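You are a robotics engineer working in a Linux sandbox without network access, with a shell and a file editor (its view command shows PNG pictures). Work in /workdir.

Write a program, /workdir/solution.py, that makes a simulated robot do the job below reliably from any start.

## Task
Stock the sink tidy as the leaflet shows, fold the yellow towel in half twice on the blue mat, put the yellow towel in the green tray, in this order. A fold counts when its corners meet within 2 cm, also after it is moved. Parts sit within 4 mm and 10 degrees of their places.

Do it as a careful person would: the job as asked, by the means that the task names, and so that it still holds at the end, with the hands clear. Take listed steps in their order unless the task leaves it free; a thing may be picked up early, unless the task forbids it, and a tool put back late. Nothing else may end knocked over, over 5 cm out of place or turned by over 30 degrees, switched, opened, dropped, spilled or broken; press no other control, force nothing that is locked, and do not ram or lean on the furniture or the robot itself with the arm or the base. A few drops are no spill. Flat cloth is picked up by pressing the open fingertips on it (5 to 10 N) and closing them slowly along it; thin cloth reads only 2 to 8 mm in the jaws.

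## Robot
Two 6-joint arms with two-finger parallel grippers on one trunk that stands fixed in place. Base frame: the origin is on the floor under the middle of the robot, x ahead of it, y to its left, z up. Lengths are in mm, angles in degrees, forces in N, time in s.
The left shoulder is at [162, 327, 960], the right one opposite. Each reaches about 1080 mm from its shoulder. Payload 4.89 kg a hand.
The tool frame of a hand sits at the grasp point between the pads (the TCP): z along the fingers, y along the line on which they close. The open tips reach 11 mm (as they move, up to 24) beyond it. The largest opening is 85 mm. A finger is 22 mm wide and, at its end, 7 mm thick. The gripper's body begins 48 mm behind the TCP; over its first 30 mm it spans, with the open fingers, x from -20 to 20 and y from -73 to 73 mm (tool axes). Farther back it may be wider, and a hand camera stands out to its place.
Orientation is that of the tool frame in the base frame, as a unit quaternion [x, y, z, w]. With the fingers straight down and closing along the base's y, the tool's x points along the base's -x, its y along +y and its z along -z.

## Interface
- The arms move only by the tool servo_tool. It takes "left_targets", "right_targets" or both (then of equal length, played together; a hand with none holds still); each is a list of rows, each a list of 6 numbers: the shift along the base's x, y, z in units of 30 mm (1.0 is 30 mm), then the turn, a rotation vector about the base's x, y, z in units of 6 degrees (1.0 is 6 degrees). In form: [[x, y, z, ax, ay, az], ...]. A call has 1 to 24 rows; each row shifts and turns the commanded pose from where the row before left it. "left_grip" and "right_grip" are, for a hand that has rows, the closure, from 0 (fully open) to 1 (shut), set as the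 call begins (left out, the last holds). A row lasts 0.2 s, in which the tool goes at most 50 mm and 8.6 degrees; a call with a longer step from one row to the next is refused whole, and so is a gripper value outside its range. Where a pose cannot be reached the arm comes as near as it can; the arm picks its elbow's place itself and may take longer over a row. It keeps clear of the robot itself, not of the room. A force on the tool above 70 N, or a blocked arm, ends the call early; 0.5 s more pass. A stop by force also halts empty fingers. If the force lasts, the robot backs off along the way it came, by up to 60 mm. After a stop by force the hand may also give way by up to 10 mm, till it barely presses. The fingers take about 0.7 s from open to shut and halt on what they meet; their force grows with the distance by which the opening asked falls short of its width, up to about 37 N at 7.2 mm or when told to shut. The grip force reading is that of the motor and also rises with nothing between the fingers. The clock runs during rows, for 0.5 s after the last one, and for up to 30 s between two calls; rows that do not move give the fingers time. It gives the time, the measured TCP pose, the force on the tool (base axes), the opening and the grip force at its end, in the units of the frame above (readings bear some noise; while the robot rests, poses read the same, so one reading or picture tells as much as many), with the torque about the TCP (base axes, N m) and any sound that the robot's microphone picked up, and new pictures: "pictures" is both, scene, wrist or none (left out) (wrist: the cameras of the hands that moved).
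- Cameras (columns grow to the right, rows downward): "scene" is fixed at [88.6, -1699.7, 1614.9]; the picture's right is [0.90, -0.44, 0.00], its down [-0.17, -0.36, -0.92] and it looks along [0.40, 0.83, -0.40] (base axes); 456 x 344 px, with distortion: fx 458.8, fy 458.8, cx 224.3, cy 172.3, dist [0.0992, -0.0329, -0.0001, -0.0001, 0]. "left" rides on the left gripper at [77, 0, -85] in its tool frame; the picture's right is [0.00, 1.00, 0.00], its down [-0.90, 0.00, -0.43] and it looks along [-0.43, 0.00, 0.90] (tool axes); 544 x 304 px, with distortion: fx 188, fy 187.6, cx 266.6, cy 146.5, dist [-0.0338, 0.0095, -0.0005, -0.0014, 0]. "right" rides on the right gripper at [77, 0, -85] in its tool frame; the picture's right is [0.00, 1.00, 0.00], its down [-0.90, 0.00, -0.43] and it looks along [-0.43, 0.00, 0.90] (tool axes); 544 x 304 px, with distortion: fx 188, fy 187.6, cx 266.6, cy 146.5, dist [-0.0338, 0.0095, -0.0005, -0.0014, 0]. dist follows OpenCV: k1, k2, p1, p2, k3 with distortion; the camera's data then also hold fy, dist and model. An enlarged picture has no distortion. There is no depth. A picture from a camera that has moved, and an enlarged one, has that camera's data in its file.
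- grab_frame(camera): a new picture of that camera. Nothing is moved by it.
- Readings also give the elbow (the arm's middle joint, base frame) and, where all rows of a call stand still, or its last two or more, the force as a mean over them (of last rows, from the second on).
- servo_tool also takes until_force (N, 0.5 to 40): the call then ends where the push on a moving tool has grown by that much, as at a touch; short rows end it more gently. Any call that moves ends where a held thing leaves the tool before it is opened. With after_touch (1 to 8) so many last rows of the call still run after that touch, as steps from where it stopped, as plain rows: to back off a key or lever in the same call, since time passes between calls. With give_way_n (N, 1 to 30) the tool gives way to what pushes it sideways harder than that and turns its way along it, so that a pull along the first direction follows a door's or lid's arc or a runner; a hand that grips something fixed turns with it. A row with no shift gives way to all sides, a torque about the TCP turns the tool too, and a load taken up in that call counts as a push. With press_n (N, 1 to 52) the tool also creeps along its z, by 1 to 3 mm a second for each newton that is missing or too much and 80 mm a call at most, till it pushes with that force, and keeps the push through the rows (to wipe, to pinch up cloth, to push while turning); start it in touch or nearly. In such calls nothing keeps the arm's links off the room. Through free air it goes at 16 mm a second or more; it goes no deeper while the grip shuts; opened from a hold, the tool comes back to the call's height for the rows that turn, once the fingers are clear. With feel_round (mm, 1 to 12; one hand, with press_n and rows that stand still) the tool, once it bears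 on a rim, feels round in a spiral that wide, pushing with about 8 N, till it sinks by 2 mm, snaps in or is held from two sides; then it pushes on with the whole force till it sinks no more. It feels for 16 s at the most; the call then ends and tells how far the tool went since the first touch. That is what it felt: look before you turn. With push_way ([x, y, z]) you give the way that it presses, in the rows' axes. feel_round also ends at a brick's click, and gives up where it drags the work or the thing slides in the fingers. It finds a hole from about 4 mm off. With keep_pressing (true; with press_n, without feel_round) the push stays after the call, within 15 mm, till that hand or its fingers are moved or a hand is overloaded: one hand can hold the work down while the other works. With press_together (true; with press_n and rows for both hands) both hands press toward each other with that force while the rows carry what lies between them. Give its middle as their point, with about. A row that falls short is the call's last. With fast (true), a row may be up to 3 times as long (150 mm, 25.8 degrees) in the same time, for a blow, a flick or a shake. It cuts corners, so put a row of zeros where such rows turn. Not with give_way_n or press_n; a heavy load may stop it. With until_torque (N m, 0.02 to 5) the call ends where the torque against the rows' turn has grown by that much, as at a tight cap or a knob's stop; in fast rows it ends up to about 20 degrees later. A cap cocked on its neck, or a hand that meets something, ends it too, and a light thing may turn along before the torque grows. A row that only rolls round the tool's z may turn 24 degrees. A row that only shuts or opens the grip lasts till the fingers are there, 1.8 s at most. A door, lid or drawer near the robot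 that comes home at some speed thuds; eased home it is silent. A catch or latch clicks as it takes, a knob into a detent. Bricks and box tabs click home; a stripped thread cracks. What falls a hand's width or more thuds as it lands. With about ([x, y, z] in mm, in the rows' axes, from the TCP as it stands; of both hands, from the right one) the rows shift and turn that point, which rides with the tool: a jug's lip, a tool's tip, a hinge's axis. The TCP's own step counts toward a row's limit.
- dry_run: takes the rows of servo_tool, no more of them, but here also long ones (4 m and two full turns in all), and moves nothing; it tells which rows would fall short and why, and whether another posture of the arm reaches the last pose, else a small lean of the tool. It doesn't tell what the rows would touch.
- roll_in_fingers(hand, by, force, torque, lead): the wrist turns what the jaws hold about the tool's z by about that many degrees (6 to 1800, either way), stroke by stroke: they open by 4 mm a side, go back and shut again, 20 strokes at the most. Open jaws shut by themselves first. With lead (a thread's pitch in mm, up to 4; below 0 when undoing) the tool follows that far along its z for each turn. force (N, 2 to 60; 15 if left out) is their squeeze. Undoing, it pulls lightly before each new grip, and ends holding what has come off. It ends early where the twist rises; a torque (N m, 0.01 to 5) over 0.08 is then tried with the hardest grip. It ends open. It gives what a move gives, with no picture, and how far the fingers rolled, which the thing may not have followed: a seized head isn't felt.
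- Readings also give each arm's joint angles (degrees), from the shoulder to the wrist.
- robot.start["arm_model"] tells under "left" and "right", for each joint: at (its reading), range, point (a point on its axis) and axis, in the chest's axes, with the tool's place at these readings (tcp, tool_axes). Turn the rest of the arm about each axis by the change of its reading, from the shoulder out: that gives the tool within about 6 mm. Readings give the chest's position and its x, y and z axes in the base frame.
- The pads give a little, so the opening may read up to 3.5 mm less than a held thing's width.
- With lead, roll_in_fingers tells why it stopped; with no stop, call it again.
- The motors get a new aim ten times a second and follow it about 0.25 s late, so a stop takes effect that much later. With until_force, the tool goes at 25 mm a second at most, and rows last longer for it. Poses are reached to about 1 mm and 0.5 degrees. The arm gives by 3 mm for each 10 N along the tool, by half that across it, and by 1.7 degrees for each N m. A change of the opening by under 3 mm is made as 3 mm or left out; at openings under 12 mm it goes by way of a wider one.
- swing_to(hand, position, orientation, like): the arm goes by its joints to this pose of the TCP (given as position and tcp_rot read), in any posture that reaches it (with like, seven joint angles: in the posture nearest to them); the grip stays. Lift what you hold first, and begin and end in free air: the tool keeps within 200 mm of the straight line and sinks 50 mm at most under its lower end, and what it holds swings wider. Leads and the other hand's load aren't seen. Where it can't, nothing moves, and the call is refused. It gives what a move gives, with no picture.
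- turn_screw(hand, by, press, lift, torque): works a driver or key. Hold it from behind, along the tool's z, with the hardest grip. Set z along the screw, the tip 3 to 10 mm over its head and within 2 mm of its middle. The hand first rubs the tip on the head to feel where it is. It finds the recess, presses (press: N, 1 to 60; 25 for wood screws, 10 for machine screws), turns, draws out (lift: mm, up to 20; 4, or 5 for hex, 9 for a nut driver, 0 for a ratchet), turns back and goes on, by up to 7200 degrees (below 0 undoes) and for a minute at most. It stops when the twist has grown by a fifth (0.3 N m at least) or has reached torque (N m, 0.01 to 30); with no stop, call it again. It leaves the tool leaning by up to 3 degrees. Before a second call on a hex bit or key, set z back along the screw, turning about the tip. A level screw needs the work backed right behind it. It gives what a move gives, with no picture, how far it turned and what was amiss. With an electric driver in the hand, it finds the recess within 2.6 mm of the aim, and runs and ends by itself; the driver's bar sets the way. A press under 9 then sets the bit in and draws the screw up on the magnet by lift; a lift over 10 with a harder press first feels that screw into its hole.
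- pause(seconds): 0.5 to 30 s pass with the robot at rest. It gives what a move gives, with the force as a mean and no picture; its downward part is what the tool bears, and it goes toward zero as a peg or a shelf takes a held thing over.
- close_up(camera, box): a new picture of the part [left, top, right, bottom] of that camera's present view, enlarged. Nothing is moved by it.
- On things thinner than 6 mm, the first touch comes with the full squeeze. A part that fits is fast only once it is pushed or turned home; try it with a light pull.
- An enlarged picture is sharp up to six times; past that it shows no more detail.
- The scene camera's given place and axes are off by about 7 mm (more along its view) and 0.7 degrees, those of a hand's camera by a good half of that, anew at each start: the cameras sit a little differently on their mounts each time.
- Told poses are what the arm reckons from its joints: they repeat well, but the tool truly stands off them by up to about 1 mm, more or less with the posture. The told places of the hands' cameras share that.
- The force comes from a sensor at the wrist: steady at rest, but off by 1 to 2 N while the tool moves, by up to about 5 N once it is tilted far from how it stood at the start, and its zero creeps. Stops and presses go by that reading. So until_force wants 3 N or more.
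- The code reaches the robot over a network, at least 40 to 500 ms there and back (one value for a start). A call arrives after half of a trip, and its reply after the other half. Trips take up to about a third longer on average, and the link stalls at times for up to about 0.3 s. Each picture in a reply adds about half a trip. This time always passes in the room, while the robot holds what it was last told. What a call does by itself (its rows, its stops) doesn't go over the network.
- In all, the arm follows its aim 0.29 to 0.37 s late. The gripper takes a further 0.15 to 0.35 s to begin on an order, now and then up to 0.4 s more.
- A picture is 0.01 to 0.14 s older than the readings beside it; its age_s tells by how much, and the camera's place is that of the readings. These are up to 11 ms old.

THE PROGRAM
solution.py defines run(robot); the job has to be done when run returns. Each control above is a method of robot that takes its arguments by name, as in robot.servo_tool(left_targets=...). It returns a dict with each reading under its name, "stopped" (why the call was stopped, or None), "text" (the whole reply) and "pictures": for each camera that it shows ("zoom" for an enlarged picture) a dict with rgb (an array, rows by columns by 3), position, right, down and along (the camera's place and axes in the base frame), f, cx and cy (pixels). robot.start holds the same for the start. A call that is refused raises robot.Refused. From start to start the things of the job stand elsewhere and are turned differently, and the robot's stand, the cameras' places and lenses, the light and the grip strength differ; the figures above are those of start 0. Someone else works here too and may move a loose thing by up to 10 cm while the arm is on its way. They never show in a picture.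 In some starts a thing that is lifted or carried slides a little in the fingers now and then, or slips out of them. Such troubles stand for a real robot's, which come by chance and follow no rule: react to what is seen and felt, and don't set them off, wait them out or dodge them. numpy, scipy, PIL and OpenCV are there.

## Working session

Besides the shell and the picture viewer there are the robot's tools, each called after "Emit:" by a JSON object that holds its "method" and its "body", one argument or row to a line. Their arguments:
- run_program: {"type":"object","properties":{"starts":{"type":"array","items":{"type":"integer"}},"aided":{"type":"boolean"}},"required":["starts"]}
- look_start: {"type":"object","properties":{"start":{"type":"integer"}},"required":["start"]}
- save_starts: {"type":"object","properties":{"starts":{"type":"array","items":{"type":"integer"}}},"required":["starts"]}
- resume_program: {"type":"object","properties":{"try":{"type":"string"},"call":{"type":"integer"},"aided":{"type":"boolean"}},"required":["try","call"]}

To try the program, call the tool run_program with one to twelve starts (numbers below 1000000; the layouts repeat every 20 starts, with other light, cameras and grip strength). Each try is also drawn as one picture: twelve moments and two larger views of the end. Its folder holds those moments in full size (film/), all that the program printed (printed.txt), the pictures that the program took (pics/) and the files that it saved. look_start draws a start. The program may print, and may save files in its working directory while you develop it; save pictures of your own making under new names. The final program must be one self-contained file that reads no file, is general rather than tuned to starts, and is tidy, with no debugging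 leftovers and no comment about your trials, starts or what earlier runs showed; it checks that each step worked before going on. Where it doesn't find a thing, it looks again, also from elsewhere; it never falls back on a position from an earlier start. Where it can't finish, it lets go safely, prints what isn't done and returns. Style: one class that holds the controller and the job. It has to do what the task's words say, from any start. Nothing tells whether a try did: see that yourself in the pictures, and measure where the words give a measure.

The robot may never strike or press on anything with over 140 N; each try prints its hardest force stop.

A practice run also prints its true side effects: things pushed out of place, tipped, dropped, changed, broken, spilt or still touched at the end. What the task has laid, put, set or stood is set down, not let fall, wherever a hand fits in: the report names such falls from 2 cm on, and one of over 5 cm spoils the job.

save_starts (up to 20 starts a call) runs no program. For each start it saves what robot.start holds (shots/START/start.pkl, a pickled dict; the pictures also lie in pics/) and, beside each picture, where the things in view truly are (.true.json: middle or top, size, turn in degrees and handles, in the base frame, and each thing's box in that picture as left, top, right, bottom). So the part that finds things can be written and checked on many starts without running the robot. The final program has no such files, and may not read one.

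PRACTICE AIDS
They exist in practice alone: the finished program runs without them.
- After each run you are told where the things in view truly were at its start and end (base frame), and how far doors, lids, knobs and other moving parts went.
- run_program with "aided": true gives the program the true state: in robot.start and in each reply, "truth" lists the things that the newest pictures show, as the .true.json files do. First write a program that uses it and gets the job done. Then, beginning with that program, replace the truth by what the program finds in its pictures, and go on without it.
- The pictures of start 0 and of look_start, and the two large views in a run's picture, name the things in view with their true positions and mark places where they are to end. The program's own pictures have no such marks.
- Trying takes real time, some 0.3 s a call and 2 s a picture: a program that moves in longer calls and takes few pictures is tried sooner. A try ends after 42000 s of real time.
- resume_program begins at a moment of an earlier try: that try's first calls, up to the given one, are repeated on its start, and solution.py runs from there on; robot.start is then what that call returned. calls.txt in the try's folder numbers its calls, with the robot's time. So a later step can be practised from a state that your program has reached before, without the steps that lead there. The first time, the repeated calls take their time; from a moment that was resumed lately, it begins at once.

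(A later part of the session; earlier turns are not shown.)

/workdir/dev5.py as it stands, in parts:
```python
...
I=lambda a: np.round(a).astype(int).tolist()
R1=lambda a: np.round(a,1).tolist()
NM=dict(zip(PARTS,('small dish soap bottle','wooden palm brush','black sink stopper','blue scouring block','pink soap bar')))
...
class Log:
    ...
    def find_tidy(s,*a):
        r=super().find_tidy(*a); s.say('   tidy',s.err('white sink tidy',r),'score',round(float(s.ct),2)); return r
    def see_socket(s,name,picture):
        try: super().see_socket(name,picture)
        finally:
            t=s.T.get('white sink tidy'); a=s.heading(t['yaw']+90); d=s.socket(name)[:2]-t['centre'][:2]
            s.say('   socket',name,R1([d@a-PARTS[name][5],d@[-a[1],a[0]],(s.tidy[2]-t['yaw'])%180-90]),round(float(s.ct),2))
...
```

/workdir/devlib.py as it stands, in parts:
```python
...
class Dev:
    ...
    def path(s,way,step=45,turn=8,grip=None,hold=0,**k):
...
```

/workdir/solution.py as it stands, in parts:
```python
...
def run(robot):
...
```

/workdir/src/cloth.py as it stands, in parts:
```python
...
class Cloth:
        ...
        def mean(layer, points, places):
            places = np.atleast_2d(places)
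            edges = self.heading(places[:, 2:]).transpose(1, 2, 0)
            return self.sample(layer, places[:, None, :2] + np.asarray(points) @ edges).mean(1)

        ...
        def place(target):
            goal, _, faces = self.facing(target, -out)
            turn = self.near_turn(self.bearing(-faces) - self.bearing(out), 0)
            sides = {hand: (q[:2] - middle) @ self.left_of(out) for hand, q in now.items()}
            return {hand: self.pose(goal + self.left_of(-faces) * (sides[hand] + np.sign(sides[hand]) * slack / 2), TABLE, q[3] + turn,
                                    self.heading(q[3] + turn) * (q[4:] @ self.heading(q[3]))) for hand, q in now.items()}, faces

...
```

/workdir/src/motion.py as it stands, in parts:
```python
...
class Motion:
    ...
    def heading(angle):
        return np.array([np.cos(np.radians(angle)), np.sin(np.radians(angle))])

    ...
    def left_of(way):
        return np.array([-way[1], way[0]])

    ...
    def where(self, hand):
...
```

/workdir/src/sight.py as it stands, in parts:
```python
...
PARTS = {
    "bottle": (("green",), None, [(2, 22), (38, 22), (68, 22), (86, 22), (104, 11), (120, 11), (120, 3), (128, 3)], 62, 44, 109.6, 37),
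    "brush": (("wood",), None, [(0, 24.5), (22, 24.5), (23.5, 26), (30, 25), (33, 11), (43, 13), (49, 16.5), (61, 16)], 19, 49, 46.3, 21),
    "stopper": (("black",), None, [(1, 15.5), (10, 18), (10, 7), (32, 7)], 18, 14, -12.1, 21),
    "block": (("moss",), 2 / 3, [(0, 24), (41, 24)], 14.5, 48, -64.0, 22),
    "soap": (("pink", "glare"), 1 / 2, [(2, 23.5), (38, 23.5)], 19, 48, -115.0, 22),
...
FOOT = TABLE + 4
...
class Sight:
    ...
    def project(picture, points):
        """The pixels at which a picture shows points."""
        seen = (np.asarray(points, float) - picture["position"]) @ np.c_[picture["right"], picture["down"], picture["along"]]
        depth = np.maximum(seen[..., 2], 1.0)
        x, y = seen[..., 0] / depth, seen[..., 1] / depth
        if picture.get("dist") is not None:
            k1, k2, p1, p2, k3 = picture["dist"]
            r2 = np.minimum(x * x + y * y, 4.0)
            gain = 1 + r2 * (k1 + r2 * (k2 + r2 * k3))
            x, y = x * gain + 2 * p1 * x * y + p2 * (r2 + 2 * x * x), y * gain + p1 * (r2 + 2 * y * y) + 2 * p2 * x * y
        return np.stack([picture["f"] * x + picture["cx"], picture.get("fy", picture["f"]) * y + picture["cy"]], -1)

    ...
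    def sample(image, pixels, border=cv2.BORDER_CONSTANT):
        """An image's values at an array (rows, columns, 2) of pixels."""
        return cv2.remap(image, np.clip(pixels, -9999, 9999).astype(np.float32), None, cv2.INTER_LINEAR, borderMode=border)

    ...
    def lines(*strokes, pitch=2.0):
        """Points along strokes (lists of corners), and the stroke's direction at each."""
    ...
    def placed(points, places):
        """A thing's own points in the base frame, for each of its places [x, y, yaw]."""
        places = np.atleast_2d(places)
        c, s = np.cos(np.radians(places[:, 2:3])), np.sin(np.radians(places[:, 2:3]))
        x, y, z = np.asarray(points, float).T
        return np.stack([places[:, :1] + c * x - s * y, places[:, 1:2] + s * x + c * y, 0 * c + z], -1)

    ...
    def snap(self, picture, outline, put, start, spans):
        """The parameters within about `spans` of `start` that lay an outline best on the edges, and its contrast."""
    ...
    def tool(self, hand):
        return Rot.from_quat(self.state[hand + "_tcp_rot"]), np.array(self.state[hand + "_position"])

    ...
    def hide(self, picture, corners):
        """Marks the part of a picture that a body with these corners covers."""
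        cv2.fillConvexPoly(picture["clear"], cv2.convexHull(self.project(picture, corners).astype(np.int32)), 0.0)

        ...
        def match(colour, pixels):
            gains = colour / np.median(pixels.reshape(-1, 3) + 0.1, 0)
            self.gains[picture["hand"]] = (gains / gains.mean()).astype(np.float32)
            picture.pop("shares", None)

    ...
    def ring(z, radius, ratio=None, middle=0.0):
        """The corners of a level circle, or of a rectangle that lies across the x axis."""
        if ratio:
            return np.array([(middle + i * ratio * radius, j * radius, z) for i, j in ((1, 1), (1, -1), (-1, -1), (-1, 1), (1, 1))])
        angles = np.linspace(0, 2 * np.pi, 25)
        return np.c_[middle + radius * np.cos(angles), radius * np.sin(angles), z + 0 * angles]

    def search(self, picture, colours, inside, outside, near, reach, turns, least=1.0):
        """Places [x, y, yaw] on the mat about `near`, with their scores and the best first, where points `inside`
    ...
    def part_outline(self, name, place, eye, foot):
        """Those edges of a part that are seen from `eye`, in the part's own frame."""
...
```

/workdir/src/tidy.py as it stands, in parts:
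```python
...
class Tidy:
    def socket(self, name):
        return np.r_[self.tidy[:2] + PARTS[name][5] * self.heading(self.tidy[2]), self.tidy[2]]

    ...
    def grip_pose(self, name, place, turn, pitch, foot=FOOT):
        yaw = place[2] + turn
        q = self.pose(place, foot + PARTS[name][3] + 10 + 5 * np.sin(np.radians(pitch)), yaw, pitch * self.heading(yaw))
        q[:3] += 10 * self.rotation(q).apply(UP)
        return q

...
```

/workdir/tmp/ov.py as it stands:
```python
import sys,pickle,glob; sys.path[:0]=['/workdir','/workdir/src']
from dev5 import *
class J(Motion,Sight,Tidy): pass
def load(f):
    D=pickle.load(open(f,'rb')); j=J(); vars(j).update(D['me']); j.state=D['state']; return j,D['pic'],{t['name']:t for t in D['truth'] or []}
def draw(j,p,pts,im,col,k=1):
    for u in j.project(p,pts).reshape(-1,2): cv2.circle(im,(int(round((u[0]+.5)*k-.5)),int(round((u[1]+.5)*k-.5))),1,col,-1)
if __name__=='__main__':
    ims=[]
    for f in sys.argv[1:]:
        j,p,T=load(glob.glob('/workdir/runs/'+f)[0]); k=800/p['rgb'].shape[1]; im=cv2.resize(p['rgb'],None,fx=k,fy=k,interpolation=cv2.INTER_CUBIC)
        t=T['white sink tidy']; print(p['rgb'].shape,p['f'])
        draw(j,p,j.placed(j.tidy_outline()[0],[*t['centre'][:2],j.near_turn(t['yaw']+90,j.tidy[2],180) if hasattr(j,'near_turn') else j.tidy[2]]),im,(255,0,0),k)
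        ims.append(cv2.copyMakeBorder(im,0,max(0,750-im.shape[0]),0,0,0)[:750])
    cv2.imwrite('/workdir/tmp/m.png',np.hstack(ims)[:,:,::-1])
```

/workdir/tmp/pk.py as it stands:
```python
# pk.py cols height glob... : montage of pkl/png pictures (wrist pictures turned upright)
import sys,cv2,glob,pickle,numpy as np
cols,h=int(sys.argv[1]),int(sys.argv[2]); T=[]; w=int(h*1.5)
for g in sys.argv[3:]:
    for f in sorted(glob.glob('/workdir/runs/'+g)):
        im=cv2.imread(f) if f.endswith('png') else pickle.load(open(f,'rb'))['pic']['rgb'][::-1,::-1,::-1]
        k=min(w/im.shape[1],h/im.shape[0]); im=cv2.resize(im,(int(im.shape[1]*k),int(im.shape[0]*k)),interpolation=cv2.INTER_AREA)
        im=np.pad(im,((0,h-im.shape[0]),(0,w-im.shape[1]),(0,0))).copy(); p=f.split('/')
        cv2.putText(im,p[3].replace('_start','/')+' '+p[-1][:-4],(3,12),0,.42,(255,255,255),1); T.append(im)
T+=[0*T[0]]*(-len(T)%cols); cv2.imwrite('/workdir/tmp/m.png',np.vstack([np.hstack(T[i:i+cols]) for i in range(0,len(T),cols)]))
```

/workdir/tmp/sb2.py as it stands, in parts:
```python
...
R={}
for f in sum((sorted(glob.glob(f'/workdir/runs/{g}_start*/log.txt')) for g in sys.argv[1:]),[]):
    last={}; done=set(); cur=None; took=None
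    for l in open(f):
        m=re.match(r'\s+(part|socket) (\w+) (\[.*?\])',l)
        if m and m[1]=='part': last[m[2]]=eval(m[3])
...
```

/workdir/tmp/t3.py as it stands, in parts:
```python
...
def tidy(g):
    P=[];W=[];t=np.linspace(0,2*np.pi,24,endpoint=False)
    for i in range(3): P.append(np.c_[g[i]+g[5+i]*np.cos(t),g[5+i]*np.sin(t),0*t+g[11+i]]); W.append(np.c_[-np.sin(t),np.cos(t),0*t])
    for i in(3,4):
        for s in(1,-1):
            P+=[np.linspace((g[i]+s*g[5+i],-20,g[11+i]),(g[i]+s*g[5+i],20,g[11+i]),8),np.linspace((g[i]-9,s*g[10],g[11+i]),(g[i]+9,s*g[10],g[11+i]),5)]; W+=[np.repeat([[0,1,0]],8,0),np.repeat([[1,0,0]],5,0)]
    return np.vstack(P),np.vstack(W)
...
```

```bash
cd /workdir && cat > tmp/sb3.py <<'E'
import sys,pickle,glob,re; sys.path[:0]=['/workdir','/workdir/src','/workdir/tmp']
from ov import *
import sight
def data(runs):
    S=[]
    for d in sum((sorted(glob.glob(f'/workdir/runs/{g}_start*')) for g in runs),[]):
        pic=None; last={}; done=set()
        for l in open(d+'/log.txt'):
            m=re.match(r' pic (\w+)',l)
            if m: pic=m[1]
            m=re.match(r'\s+(part|socket) (\w+) (\[.*?\])',l)
            if m and m[1]=='part': last[m[2]]=pic
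            if m and m[1]=='socket' and m[2] not in done:
                done.add(m[2])
                try: S.append((d[-3:],m[2],load(f'{d}/{last[m[2]]}.pkl'),load(f'{d}/{pic}.pkl')))
                except FileNotFoundError: pass
    return S
def err(j,T,place,true):
    a=j.heading(j.tidy[2]); d=place[:2]-true; return [d@a,d@j.left_of(a)]
def part(s):
    run,name,(j,p,T),_=s; t=T[NM[name]]; place=np.r_[t['centre'][:2],j.parts[name][2]]+[.5,.5,0]; ratio=PARTS[name][1]
    for span in (8,2): place,c=j.snap(p,j.part_outline(name,place,p['position'],FOOT),j.placed,place,(span,span,1.5*span if ratio else 0))
    return err(j,T,place,t['centre'][:2])
def sock(s):
    run,name,_,(j,p,T)=s; t=T['white sink tidy']; p=dict(p,clear=p['clear'].copy()); old=j.tidy
    h=p['hand']; q=j.where(h); pitch=np.hypot(*q[4:]); foot=FOOT+q[2]-j.grip_pose(name,j.tidy,0,pitch)[2]
    j.hide(p,j.placed(np.vstack([j.ring(foot+z,r+2,PARTS[name][1]) for z,r in PARTS[name][2]]),j.socket(name))[0])
    try: j.see_socket(name,p)
    except Trouble: return [np.nan]*2
    e=err(j,T,j.socket(name),t['centre'][:2]+PARTS[name][5]*j.heading(j.tidy[2])); j.tidy=old; return e
def report(S,P,K):
    P,K=np.array(P),np.array(K); run=np.array([s[0] for s in S]); nm=np.array([s[1] for s in S])
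    ok=(np.abs(np.c_[P,K])<5).all(1)
    for n in PARTS:
        m=ok&(nm==n); res=lambda X: np.array([X[i,0]-np.mean(X[ok&(run==run[i])&(nm!=n),0]) for i in np.flatnonzero(m)])
        print(f'{n:8s} n={m.sum()} part {P[m,0].mean():5.2f} own sd {res(P).std():.2f} | sock {K[m,0].mean():5.2f} own sd {res(K).std():.2f} | diff {(K-P)[m].mean(0).round(2)} sd {(K-P)[m].std(0).round(2)}')
if __name__=='__main__':
    S=data(sys.argv[1:]); report(S,[part(s) for s in S],[sock(s) for s in S])
E
time python3 tmp/sb3.py 036 062
```

```text
bottle   n=21 part -0.25 own sd 0.50 | sock -1.08 own sd 0.34 | diff [-0.83  0.1 ] sd [0.46 0.68]
brush    n=21 part -0.78 own sd 1.00 | sock -1.05 own sd 0.36 | diff [-0.27  0.27] sd [1.03 0.62]
stopper  n=21 part -0.56 own sd 0.82 | sock -1.25 own sd 0.30 | diff [-0.69  0.07] sd [0.85 0.41]
block    n=21 part  0.59 own sd 0.75 | sock -1.07 own sd 0.36 | diff [-1.66 -0.  ] sd [0.86 0.63]
soap     n=17 part  0.37 own sd 0.69 | sock -0.95 own sd 0.23 | diff [-1.33  0.16] sd [0.76 0.79]
real	0m13.955s
user	0m10.652s
sys	0m3.298s
```

```bash
cd /workdir && cat > tmp/ov2.py <<'E'
from sb3 import *
S=data(['062']); ims=[]
for n in ('brush','stopper','block','soap'):
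    L=[s for s in S if s[1]==n]; E=[part(s)[0] for s in L]; row=[]
    for i in (np.argmin(E),np.argsort(E)[len(E)//2],np.argmax(E)):
        run,name,(j,p,T),_=L[i]; t=T[NM[n]]; place=np.r_[t['centre'][:2],j.parts[n][2]]
        for span in (8,2): place,c=j.snap(p,j.part_outline(n,place,p['position'],FOOT),j.placed,place,(span,span,1.5*span if PARTS[n][1] else 0))
        k=2; im=cv2.resize(p['rgb'],None,fx=k,fy=k,interpolation=cv2.INTER_CUBIC); im=(255*(im/255)**.7).astype(np.uint8)
        pts=j.placed(j.part_outline(n,place,p['position'],FOOT)[0],place); draw(j,p,pts,im,(255,0,0),k)
        u=(j.project(p,pts)[0].mean(0)*k).astype(int); im=cv2.copyMakeBorder(im,200,200,200,200,0)[u[1]+20:u[1]+380,u[0]+20:u[0]+380].copy()
        cv2.putText(im,f'{run} {E[i]:.1f}',(3,15),0,.6,(255,255,255),1); row.append(im)
    ims.append(np.vstack(row))
cv2.imwrite('/workdir/tmp/m.png',np.hstack(ims)[:,:,::-1])
E
cd tmp && python3 ov2.py
```

```text
(no output)
```

View /workdir/tmp/m.png

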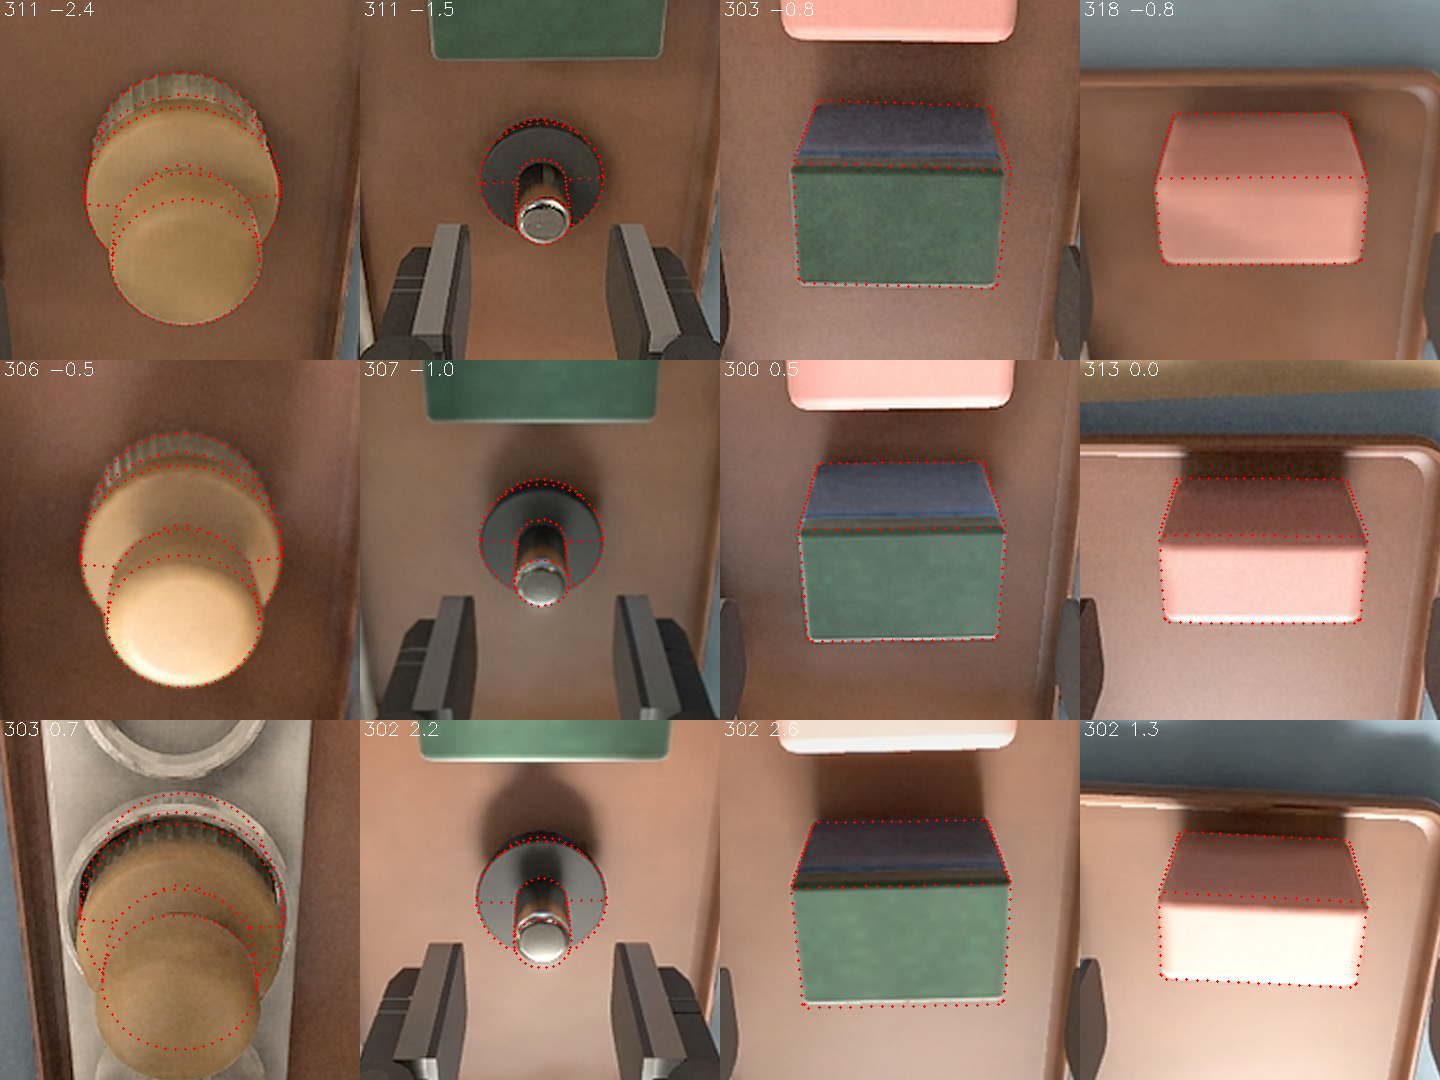

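```bash
cd /workdir && cat > tmp/sb4.py <<'E'
from sb3 import *
S=data(['036','062']); K=np.array([sock(s) for s in S])
def test(n,outline,tag):
    idx=[i for i,s in enumerate(S) if s[1]==n and not (n=='brush' and s[0] in('303','207')) and s[0]+n!='313soap']; D=[]
    for i in idx:
        run,name,(j,p,T),_=S[i]; t=T[NM[n]]; place=np.r_[t['centre'][:2],j.parts[n][2]]+[.5,.5,0]; ratio=PARTS[n][1]
        for span in (8,2): place,c=j.snap(p,outline(j,n,place,p),j.placed,place,(span,span,1.5*span if ratio else 0))
        D.append(K[i]-err(j,T,place,t['centre'][:2]))
    D=np.array(D); print(n,tag,D.mean(0).round(2),D.std(0).round(2),D[:,0].min().round(1),D[:,0].max().round(1))
def variant(profile=None,sil=False,drop=None):
    def f(j,n,place,p):
        old=PARTS[n]
        if profile: PARTS[n]=(*old[:2],profile,*old[3:])
        pts,w=j.part_outline(n,place,p['position'],FOOT); PARTS[n]=old
        keep=np.ones(len(pts),bool)
        if sil:
            u=j.project(p,j.placed(pts,place))[0].astype(np.float32); h=cv2.convexHull(u)
            keep=np.array([cv2.pointPolygonTest(h,tuple(map(float,x)),True)<2.5 for x in u])
        if drop: keep&=~drop(pts)
        return pts[keep],w[keep]
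    return f
if __name__=='__main__':
  for n in ('brush','stopper','block','soap'):
    test(n,variant(),'now'); test(n,variant(sil=True),'sil')
  for h in (41,42):
    test('block',variant([(0,24),(34,24),(h,24)]),f'3lv {h}')
    test('block',variant([(0,24),(34,24),(h,24)],drop=lambda q:(q[:,0]<0)&(q[:,2]>FOOT+h-.1)&(np.abs(q[:,1])<23.5)),f'3lv nofront {h}')
    test('block',variant([(1,24),(h,24)],sil=True),f'sil {h}')
  for lo,h in ((1,39),(2,39),(2,38),(1,38),(2,40)):
    test('soap',variant([(lo,23.5),(h,23.5)],sil=True),f'sil {lo} {h}')
E
cd tmp && python3 sb4.py
```

```text
brush now [-0.34  0.17] [0.67 0.5 ] -1.4 0.9
brush sil [-0.2   0.12] [0.7 0.5] -1.4 1.1
stopper now [-0.69  0.07] [0.85 0.41] -3.2 0.4
stopper sil [-0.8   0.09] [1.08 0.42] -3.6 0.6
block now [-1.66 -0.  ] [0.86 0.63] -3.6 -0.4
block sil [-1.54  0.02] [0.81 0.7 ] -4.1 -0.3
soap now [-1.33  0.16] [0.76 0.79] -3.7 -0.5
soap sil [-1.26  0.07] [0.51 0.89] -2.0 -0.6
block 3lv 41 [-1.92  0.04] [0.7  0.68] -3.2 -0.6
block 3lv nofront 41 [-2.03  0.02] [1.2  0.65] -6.9 -0.7
block sil 41 [-1.23 -0.05] [0.78 0.72] -3.4 0.1
block 3lv 42 [-2.18  0.07] [0.52 0.65] -3.3 -1.4
block 3lv nofront 42 [-1.97 -0.06] [1.45 0.59] -6.9 1.1
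block sil 42 [-0.83 -0.17] [1.12 0.86] -3.7 1.3
soap sil 1 39 [-0.95  0.12] [0.71 0.95] -2.6 0.0
soap sil 2 39 [-0.87  0.08] [0.56 0.92] -2.0 -0.0
soap sil 2 38 [-1.26  0.07] [0.51 0.89] -2.0 -0.6
soap sil 1 38 [-1.43  0.1 ] [0.52 0.86] -2.3 -0.7
soap sil 2 40 [-0.32 -0.19] [0.89 0.93] -2.3 0.8
```

```bash
cd /workdir && cat > tmp/ft.py <<'E'
from ov import *
for f in sys.argv[1:]:
  for g in sorted(glob.glob(f'/workdir/runs/{f}_overview?.pkl')):
    j,p,T=load(g); p.pop('shares',None); t=T.get('white sink tidy'); m=j.blocks['brown tray'][0]
    inside = np.array([(x, y, FOOT + 5) for x in np.linspace(-132, 132, 12) for y in (-28, 28)])
    outside = j.lines(j.ring(FOOT + 5, 42, 3.55), pitch=24)[0]
    yaw=j.where(p['hand'])[3]
    G=j.search(p, ("white", "glare"), inside, outside, np.r_[m,yaw], 150, np.arange(-88, 90, 4), 0.8)
    c=[next(G) for _ in range(2)]; r=j.find_tidy(p,np.r_[m,yaw])
    px=j.project(p,j.placed(inside,[*t['centre'][:2],t['yaw']+90])); col=np.median(j.sample(p['rgb']*j.gains[p['hand']],px)[0],0)
    print(g[14:],[(I(a[:2]-t['centre'][:2]),round(float(b),2)) for a,b in c],None if r is None else R1(r[:2]-t['centre'][:2]),I(col),R1(j.gains[p['hand']]*10))
E
cd tmp && python3 ft.py '062_start301/*' '062_start30[0235]/008'; python3 pk.py 3 300 '062_start301/0*overview*.pkl'
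```

```text
062_start301/008_overviewl.pkl [([146, 213], 0.41), ([98, 213], 0.39)] None [90, 93, 86] [8.899999618530273, 10.0, 11.100000381469727]
062_start301/010_overviewl.pkl [([74, 213], 0.37), ([150, 213], 0.37)] None [100, 105, 99] [8.899999618530273, 10.0, 11.100000381469727]
062_start301/012_overviewl.pkl [([150, 193], 0.45), ([14, 193], 0.38)] None [99, 103, 96] [8.899999618530273, 10.0, 11.100000381469727]
062_start300/008_overviewl.pkl [([2, -3], 0.91), ([-26, -3], 0.78)] [-3.2, -2.9] [99, 88, 76] [10.100000381469727, 9.899999618530273, 10.0]
062_start302/008_overviewl.pkl [([7, -3], 0.9), ([31, -7], 0.77)] [-0.1, -2.5] [182, 170, 149] [10.0, 9.899999618530273, 10.0]
062_start303/008_overviewr.pkl [([0, 5], 0.91), ([0, -19], 0.77)] [1.8, -1.5] [152, 137, 116] [9.800000190734863, 10.100000381469727, 10.100000381469727]
062_start305/008_overviewl.pkl [([7, 2], 0.9), ([31, 2], 0.75)] [1.1, -0.1] [175, 166, 146] [9.600000381469727, 10.0, 10.399999618530273]
```

```bash
cd /workdir && cat > tmp/gn.py <<'E'
from ov import *
for d in sorted(glob.glob(f'/workdir/runs/{sys.argv[1]}')):
    o=[]
    for g in sorted(glob.glob(d+'/*_surveyl.pkl')+glob.glob(d+'/008*')):
        j,p,T=load(g); o.append(I(100*j.gains[p['hand']]) if p['hand'] in j.gains else None)
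    G=j.grid if hasattr(j,'grid') else None
    pts=np.array([[*(j.origin+j.back*a+j.aside*b),740] for a in range(20,420,20) for b in range(-460,461,20)]); px=j.project(p,pts[None]); ok=j.sample(p['clear'],px)[0]>.9
    c=j.sample(p['rgb'],px)[0][ok].astype(float); c=c[c[:,2]>c[:,0]]
    print(d[-3:],o,'mat raw',I(np.median(c,0)))
E
cd tmp && python3 gn.py '062_start*'; python3 pk.py 3 300 '062_start301/00[2456]_survey*.pkl' '062_start301/008*.pkl' '062_start301/*straddle*.pkl'
```

```text
300 [None, [101, 99, 99], [101, 99, 100]] mat raw [70, 83, 88]
301 [None, [83, 91, 126], [89, 100, 111]] mat raw [71, 85, 90]
302 [None, [100, 100, 100], [100, 99, 100]] mat raw [131, 153, 160]
303 [None, [101, 100, 100], [98, 101, 101]] mat raw [106, 119, 127]
305 [None, [96, 100, 104], [96, 100, 104]] mat raw [130, 145, 149]
306 [None, [100, 100, 100], [97, 102, 101]] mat raw [114, 128, 140]
307 [None, [106, 98, 97], [106, 97, 96]] mat raw [87, 110, 117]
311 [None, [98, 99, 103], [97, 99, 104]] mat raw [99, 114, 116]
313 [None, [101, 102, 98], [101, 101, 97]] mat raw [113, 133, 145]
315 [None, [97, 101, 102], [97, 101, 102]] mat raw [96, 109, 114]
316 [None, [100, 100, 100], [99, 100, 101]] mat raw [91, 105, 110]
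318 [None, [97, 100, 103], [97, 100, 103]] mat raw [127, 144, 148]
```

View /workdir/tmp/m.png

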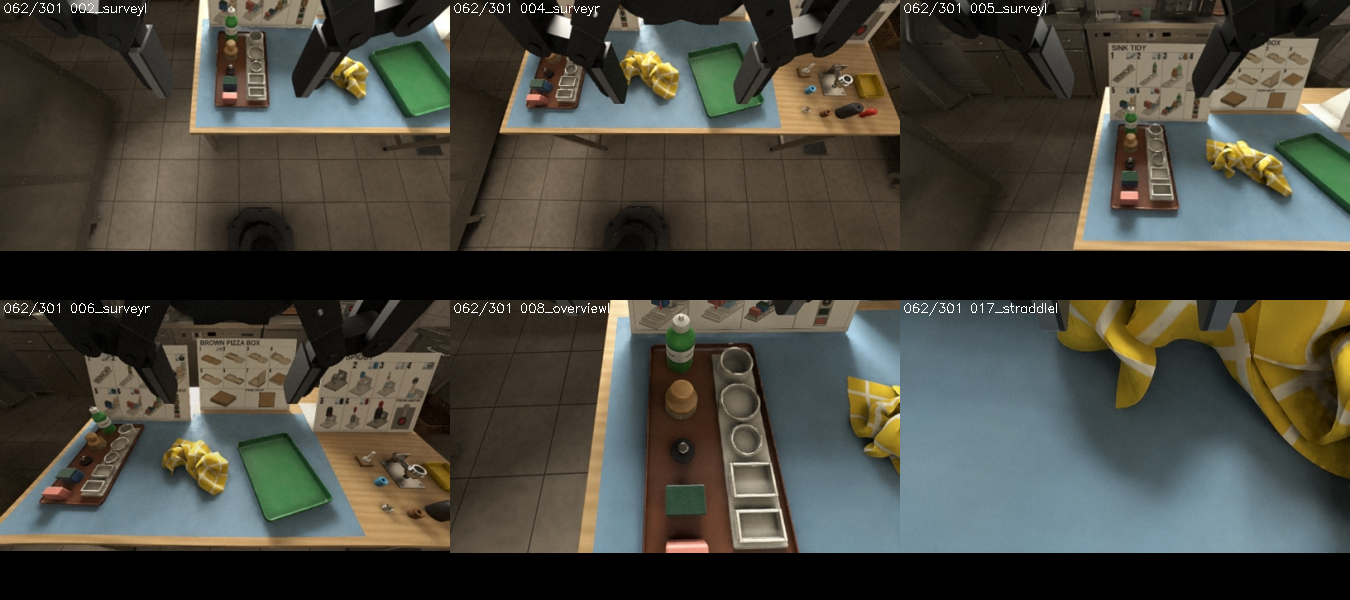

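```bash
cd /workdir && cat > tmp/gn2.py <<'E'
from ov import *
for d in sum((sorted(glob.glob(f'/workdir/runs/{a}')) for a in sys.argv[1:]),[]):
  out=[]
  for h in 'lr':
    F=sorted(glob.glob(d+f'/*_survey{h}.pkl'))
    if not F: continue
    j,p,T=load(F[0]); rot,tcp=j.tool(p['hand']); pads=[rot.apply([(11.4, side * 45.7, z) for z in range(-20, 5)]) + tcp for side in (1, -1)]
    c=np.median(j.sample(p['rgb'],j.project(p,pads)).reshape(-1,3)+.1,0); g=FINGER/c; g/=g.mean()
    k=load(sorted(glob.glob(d+'/*.pkl'))[len(glob.glob(d+'/*_survey?.pkl'))+2])[0]; C=[]
    if not hasattr(k,'origin'): continue
    for f in F:
        j,p,T=load(f); pts=np.array([[*(k.origin+k.back*a+k.aside*b),740] for a in range(20,420,20) for b in range(-460,461,20)]); px=j.project(p,pts[None]); ok=j.sample(p['clear'],px)[0]>.9
        x=j.sample(p['rgb'],px)[0][ok].astype(float); C+=list(x[x[:,2]>x[:,0]])
    m=np.array(COLOURS['mat'][0])/np.median(C,0); m/=m.mean(); out.append(f'{h} finger {I(c)} {I(100*g)} mat {I(100*m)}')
  print(d[-3:],' | '.join(out))
E
cd tmp && python3 gn2.py '062_start*' '061_start*' '060_start*'
```

```text
300 l finger [83, 79, 74] [104, 100, 96] mat [100, 99, 100] | r finger [84, 81, 78] [106, 100, 94] mat [104, 98, 98]
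301 l finger [39, 33, 21] [83, 91, 126] mat [108, 85, 108] | r finger [63, 58, 53] [101, 100, 99] mat [105, 92, 104]
302 l finger [64, 58, 51] [99, 99, 102] mat [100, 99, 101] | r finger [63, 56, 49] [98, 100, 103] mat [98, 100, 102]
303 l finger [113, 108, 104] [106, 100, 94] mat [101, 100, 99] | r finger [79, 71, 64] [99, 101, 100] mat [99, 101, 100]
305 l finger [74, 64, 55] [95, 100, 105] mat [95, 101, 104] | r finger [62, 55, 46] [96, 98, 106] mat [96, 99, 105]
306 l finger [110, 103, 96] [103, 100, 97] mat [99, 99, 103] | r finger [79, 70, 66] [100, 102, 98] mat [98, 101, 101]
307 l finger [64, 63, 56] [105, 97, 98] mat [105, 97, 98] | r finger [68, 64, 55] [101, 97, 102] mat [100, 98, 102]
311 l finger [97, 90, 79] [101, 98, 101] mat [97, 99, 104] | r finger [81, 73, 65] [99, 100, 101] mat [97, 99, 104]
313 l finger [60, 53, 48] [99, 102, 100] mat [104, 83, 113] | r finger [53, 48, 45] [101, 102, 97] mat [103, 85, 112]
315 l finger [85, 74, 66] [97, 101, 102] mat [97, 100, 103] | r finger [67, 64, 55] [102, 97, 101] mat [99, 98, 103]
316 l finger [79, 72, 64] [99, 100, 101] mat [99, 99, 102] | r finger [72, 64, 56] [98, 100, 103] mat [97, 100, 103]
318 l finger [116, 107, 98] [102, 100, 98] mat [97, 100, 103] | r finger [105, 95, 85] [100, 100, 100] mat [97, 99, 104]
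280 l finger [63, 56, 49] [98, 100, 102] mat [97, 100, 103] | r finger [65, 61, 55] [102, 99, 99] mat [100, 99, 101]
281 l finger [77, 69, 64] [100, 101, 99] mat [98, 101, 101] | r finger [86, 76, 68] [98, 101, 101] mat [96, 101, 103]
282 l finger [70, 62, 55] [98, 100, 102] mat [98, 100, 102] | r finger [73, 66, 60] [100, 100, 99] mat [100, 100, 101]
283 l finger [88, 82, 75] [102, 100, 98] mat [99, 98, 102] | r finger [62, 57, 50] [99, 99, 102] mat [98, 100, 102]
285 l finger [75, 72, 63] [103, 97, 100] mat [102, 97, 101] | r finger [76, 70, 60] [99, 98, 102] mat [100, 98, 102]
286 l finger [124, 114, 105] [102, 100, 98] mat [97, 99, 104] | r finger [67, 60, 51] [97, 98, 105] mat [96, 98, 105]
287 l finger [53, 49, 44] [101, 100, 99] mat [100, 100, 99] | r finger [46, 44, 39] [103, 99, 99] mat [99, 100, 100]
291 l finger [78, 74, 69] [104, 100, 96] mat [106, 93, 100] | r finger [67, 59, 54] [98, 101, 101] mat [99, 100, 101]
293 l finger [88, 83, 83] [106, 102, 92] mat [104, 99, 97] | r finger [86, 76, 71] [99, 102, 98] mat [99, 101, 100]Traceback (most recent call last):
  File "/workdir/tmp/gn2.py", line 9, in <module>
    k=load(sorted(glob.glob(d+'/*.pkl'))[len(glob.glob(d+'/*_survey?.pkl'))+2])[0]; C=[]
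           ~~~~~~~~~~~~~~~~~~~~~~~~~~~~~^^^^^^^^^^^^^^^^^^^^^^^^^^^^^^^^^^^^^^
IndexError: list index out of range
```

```bash
cd /workdir && sed -n '/CORN take_first/,$p' runs/062_start305/log.txt | cut -c1-230 | head -40; echo; for s in 300 302 307 311 313 315 316; do echo == $s; sed -n '/QUAD flatten/,/QUAD jut_out/p' runs/062_start$s/log.txt | grep -E "^(END|PINCH)" | sed 's/, /,/g' | cut -c1-170; done
```

```text
== 300
END take_edge l ([260,122],7) [(3,[-7,-6,12])]
END take_edge r ([247,-172],3) [(2,[0,-1,0])]
PINCH (1,42) {'l': ([225,96,3],[88,-5,-16],2.4),'r': ([215,-153,0],[87,-5,0],2.4)} t 304.4 call 160
END fold_once l False [(0,[17,1,-61])]
END fold_once r ([-17,-145],2) [(1,[0,0,3])]
END fold_once l False [(0,[7,8,-24])]
END fold_once r ([15,-139],2) [(1,[0,0,4])]
== 302
END take_edge l ([262,112],8) [(3,[-9,-5,12])]
END take_edge r ([246,-171],6) [(2,[-3,-6,0])]
PINCH (1,42) {'l': ([227,86,4],[87,-6,-16],2.4),'r': ([213,-152,1],[86,-6,1],2.4)} t 217.6 call 131
END fold_once l False [(0,[6,1,-52])]
END fold_once r ([-17,-145],2) [(1,[3,1,0])]
END fold_once l False [(0,[6,6,-10])]
END fold_once r ([18,-140],2) [(1,[1,0,1])]
== 307
END take_edge l ([253,136],8) [(3,[-9,-2,12])]
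END take_edge r ([229,-153],7) [(2,[-3,0,0])]
PINCH (1,42) {'l': ([219,117,1],[85,-6,-3],2.3),'r': ([198,-132,0],[-95,-6,0],12.9)} t 215.6 call 130
END fold_once l ([-40,135],11) [(0,[-14,-11,-47])]
END fold_once r ([-1,-156],5) [(1,[4,-2,6])]
END fold_once l ([-47,133],15) [(0,[-4,-6,-26])]
END fold_once r False [(1,[8,-13,7])]
END fold_once l ([-48,132],15) [(0,[-3,-6,-27])]
END fold_once r False [(1,[8,-15,7])]
END fold_once l ([-48,132],16) [(0,[-3,-5,-25])]
END fold_once r False [(1,[9,-15,7])]
END fold_once l ([-48,131],15) [(0,[-3,-5,-24])]
END fold_once r False [(1,[9,-15,7])]
END fold_once l ([-48,132],16) [(0,[-3,-6,-25])]
END fold_once r False [(1,[8,-15,7])]
== 311
END take_edge l ([259,129],9) [(3,[-11,-7,13])]
END take_edge r ([251,-159],2) [(2,[0,-6,0])]
PINCH (1,42) {'l': ([225,106,1],[89,-6,-8],2.5),'r': ([218,-140,0],[-91,-5,0],2.5)} t 257.8 call 156
END fold_once l False [(0,[12,1,-57])]
END fold_once r ([-16,-142],3) [(1,[0,-1,0])]
END fold_once l False [(0,[9,5,-23])]
END fold_once r ([13,-137],3) [(1,[1,0,2])]
== 313
END take_edge l ([251,132],7) [(3,[-10,-4,12])]
END take_edge r ([233,-157],5) [(2,[-14,1,0])]
PINCH (1,42) {'l': ([216,116,0],[86,-5,0],2.9),'r': ([200,-137,1],[-94,-5,1],3.1)} t 388.1 call 178
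END fold_once l ([-37,134],11) [(0,[-12,-11,-45])]
END fold_once r ([4,-157],6) [(1,[4,-2,8])]
END fold_once l ([-39,135],12) [(0,[-7,-8,-31])]
END fold_once r ([17,-154],5) [(1,[4,-1,8])]
== 315
END take_edge l ([273,119],10) [(3,[-11,-7,13])]
END take_edge r ([249,-175],2) [(2,[0,2,4])]
PINCH (1,42) {'l': ([238,103,0],[86,-5,1],2.8),'r': ([217,-164,3],[-94,-4,-20],2.0)} t 231.2 call 129
END fold_once l False [(0,[9,8,-56])]
END fold_once r ([-19,-140],10) [(1,[-1,8,0])]
END fold_once l False [(0,[5,12,-19])]
END fold_once r ([13,-135],10) [(1,[-2,7,0])]
== 316
END take_edge l ([252,134],8) [(3,[-8,-7,12])]
END take_edge r ([253,-161],3) [(2,[3,-1,0])]
PINCH (1,42) {'l': ([219,103,6],[91,-3,-36],2.3),'r': ([219,-144,0],[90,-5,0],2.6)} t 215.7 call 128
END fold_once l False [(0,[8,-5,-58])]
END fold_once r ([-20,-151],2) [(1,[3,1,4])]
END fold_once l False [(0,[4,5,-5])]
END fold_once r ([18,-143],2) [(1,[4,0,6])]
```

```bash
cd /workdir && tail -32 runs/062_start305/log.txt | sed 's/, /,/g' | cut -c1-210 | head -24; python3 tmp/pk.py 4 240 '062_start307/*take_edger*' '062_start307/*fold_oncer*' '062_start313/*take_edge?.pkl' '062_start313/*fold_once*' '062_start305/*taut*' 2>&1 | tail -1
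```

```text
  mv straddle 196.1 {'l': [795,-208,806,4,24,2]} [('l',[114,15])] ap 278 err [0.6] gap [38.0,85.1] 
  mv straddle 197.9 {'l': [795,-208,746,4,24,2]} [('l',[54,25])] ap 279 err [0.4] gap [38.0,85.1] 
  mv travel 203.4 {'r': [935,-200,821,169,4,0]} [('r',[71,31])] ap 31 err [1.2] gap [38.0,38.0] 
 pic 032_take_firstr call 100
CORN best [(1.78,'c1',1,1,[-199,-108])] c2 [292,-73,27]
  mv travel 205.8 {'r': [932,-204,791,166,0,-1]} [('r',[53,15])] ap 57 err [0.6] gap [38.0,38.0] 
  mv pinch 207.7 {'r': [932,-204,759,166,0,-1]} [('r',[38,22])] ap 47 err [0.1] gap [38.0,38.0] 
  mv pinch 209.2 {'r': [932,-204,741,166,0,-1]} [('r',[35,22])] ap 40 err [0.3] gap [38.0,38.0] 
   press 210.8 [[-0.9,1.7,38.8,12.2,0.3]]
   press 212.8 [[0.2,1.9,27.4,10.0,0.6]]
   press 215.0 [[0.7,2.7,15.2,9.9,0.3]]
   press 216.7 [[1.0,5.2,1.9,12.2,-0.1]]
  mv pinch 218.4 {'r': [930,-220,745,167,-1,-5]} [('r',[36,22])] ap 43 err [3.8] gap [38.0,1.9] 
PINCH (1,38) {'r': ([308,-9,0],[167,-1,-5],1.9)} t 218.4 call 108
  jaws 0 [(1.9,35.7)]
   ! 225.0 stopped in row 18 (right hand): the held thing left the tool; the comm []
  mv follow 226.5 {'l': [896,-89,1160,-45,34,-21],'r': [896,-331,1160,90,16,2]} [('l',[55,21]),('r',[36,15])] ap 24 err [0.8,0.6] gap [1.9,0.0] 
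  mv stretch 230.4 {'l': [896,-29,1160,-45,34,-21]} [('l',[274,21])] ap 198 err [0.7] gap [1.9,0.0] 
PEEK taut [[272,184,412],[347,148,205],[266,126,0],[285,108,92]] 0.1
TAUT 0 [-0.4,-0.1] [(0,[8,-1,3]),(0,[-305,7,16])]
FAIL Trouble('not the short edge') Traceback (most recent call last):
  File "solution.py",line 10,in run
    try: j.fold_towel()
         ~~~~~~~~~~~~^^
```

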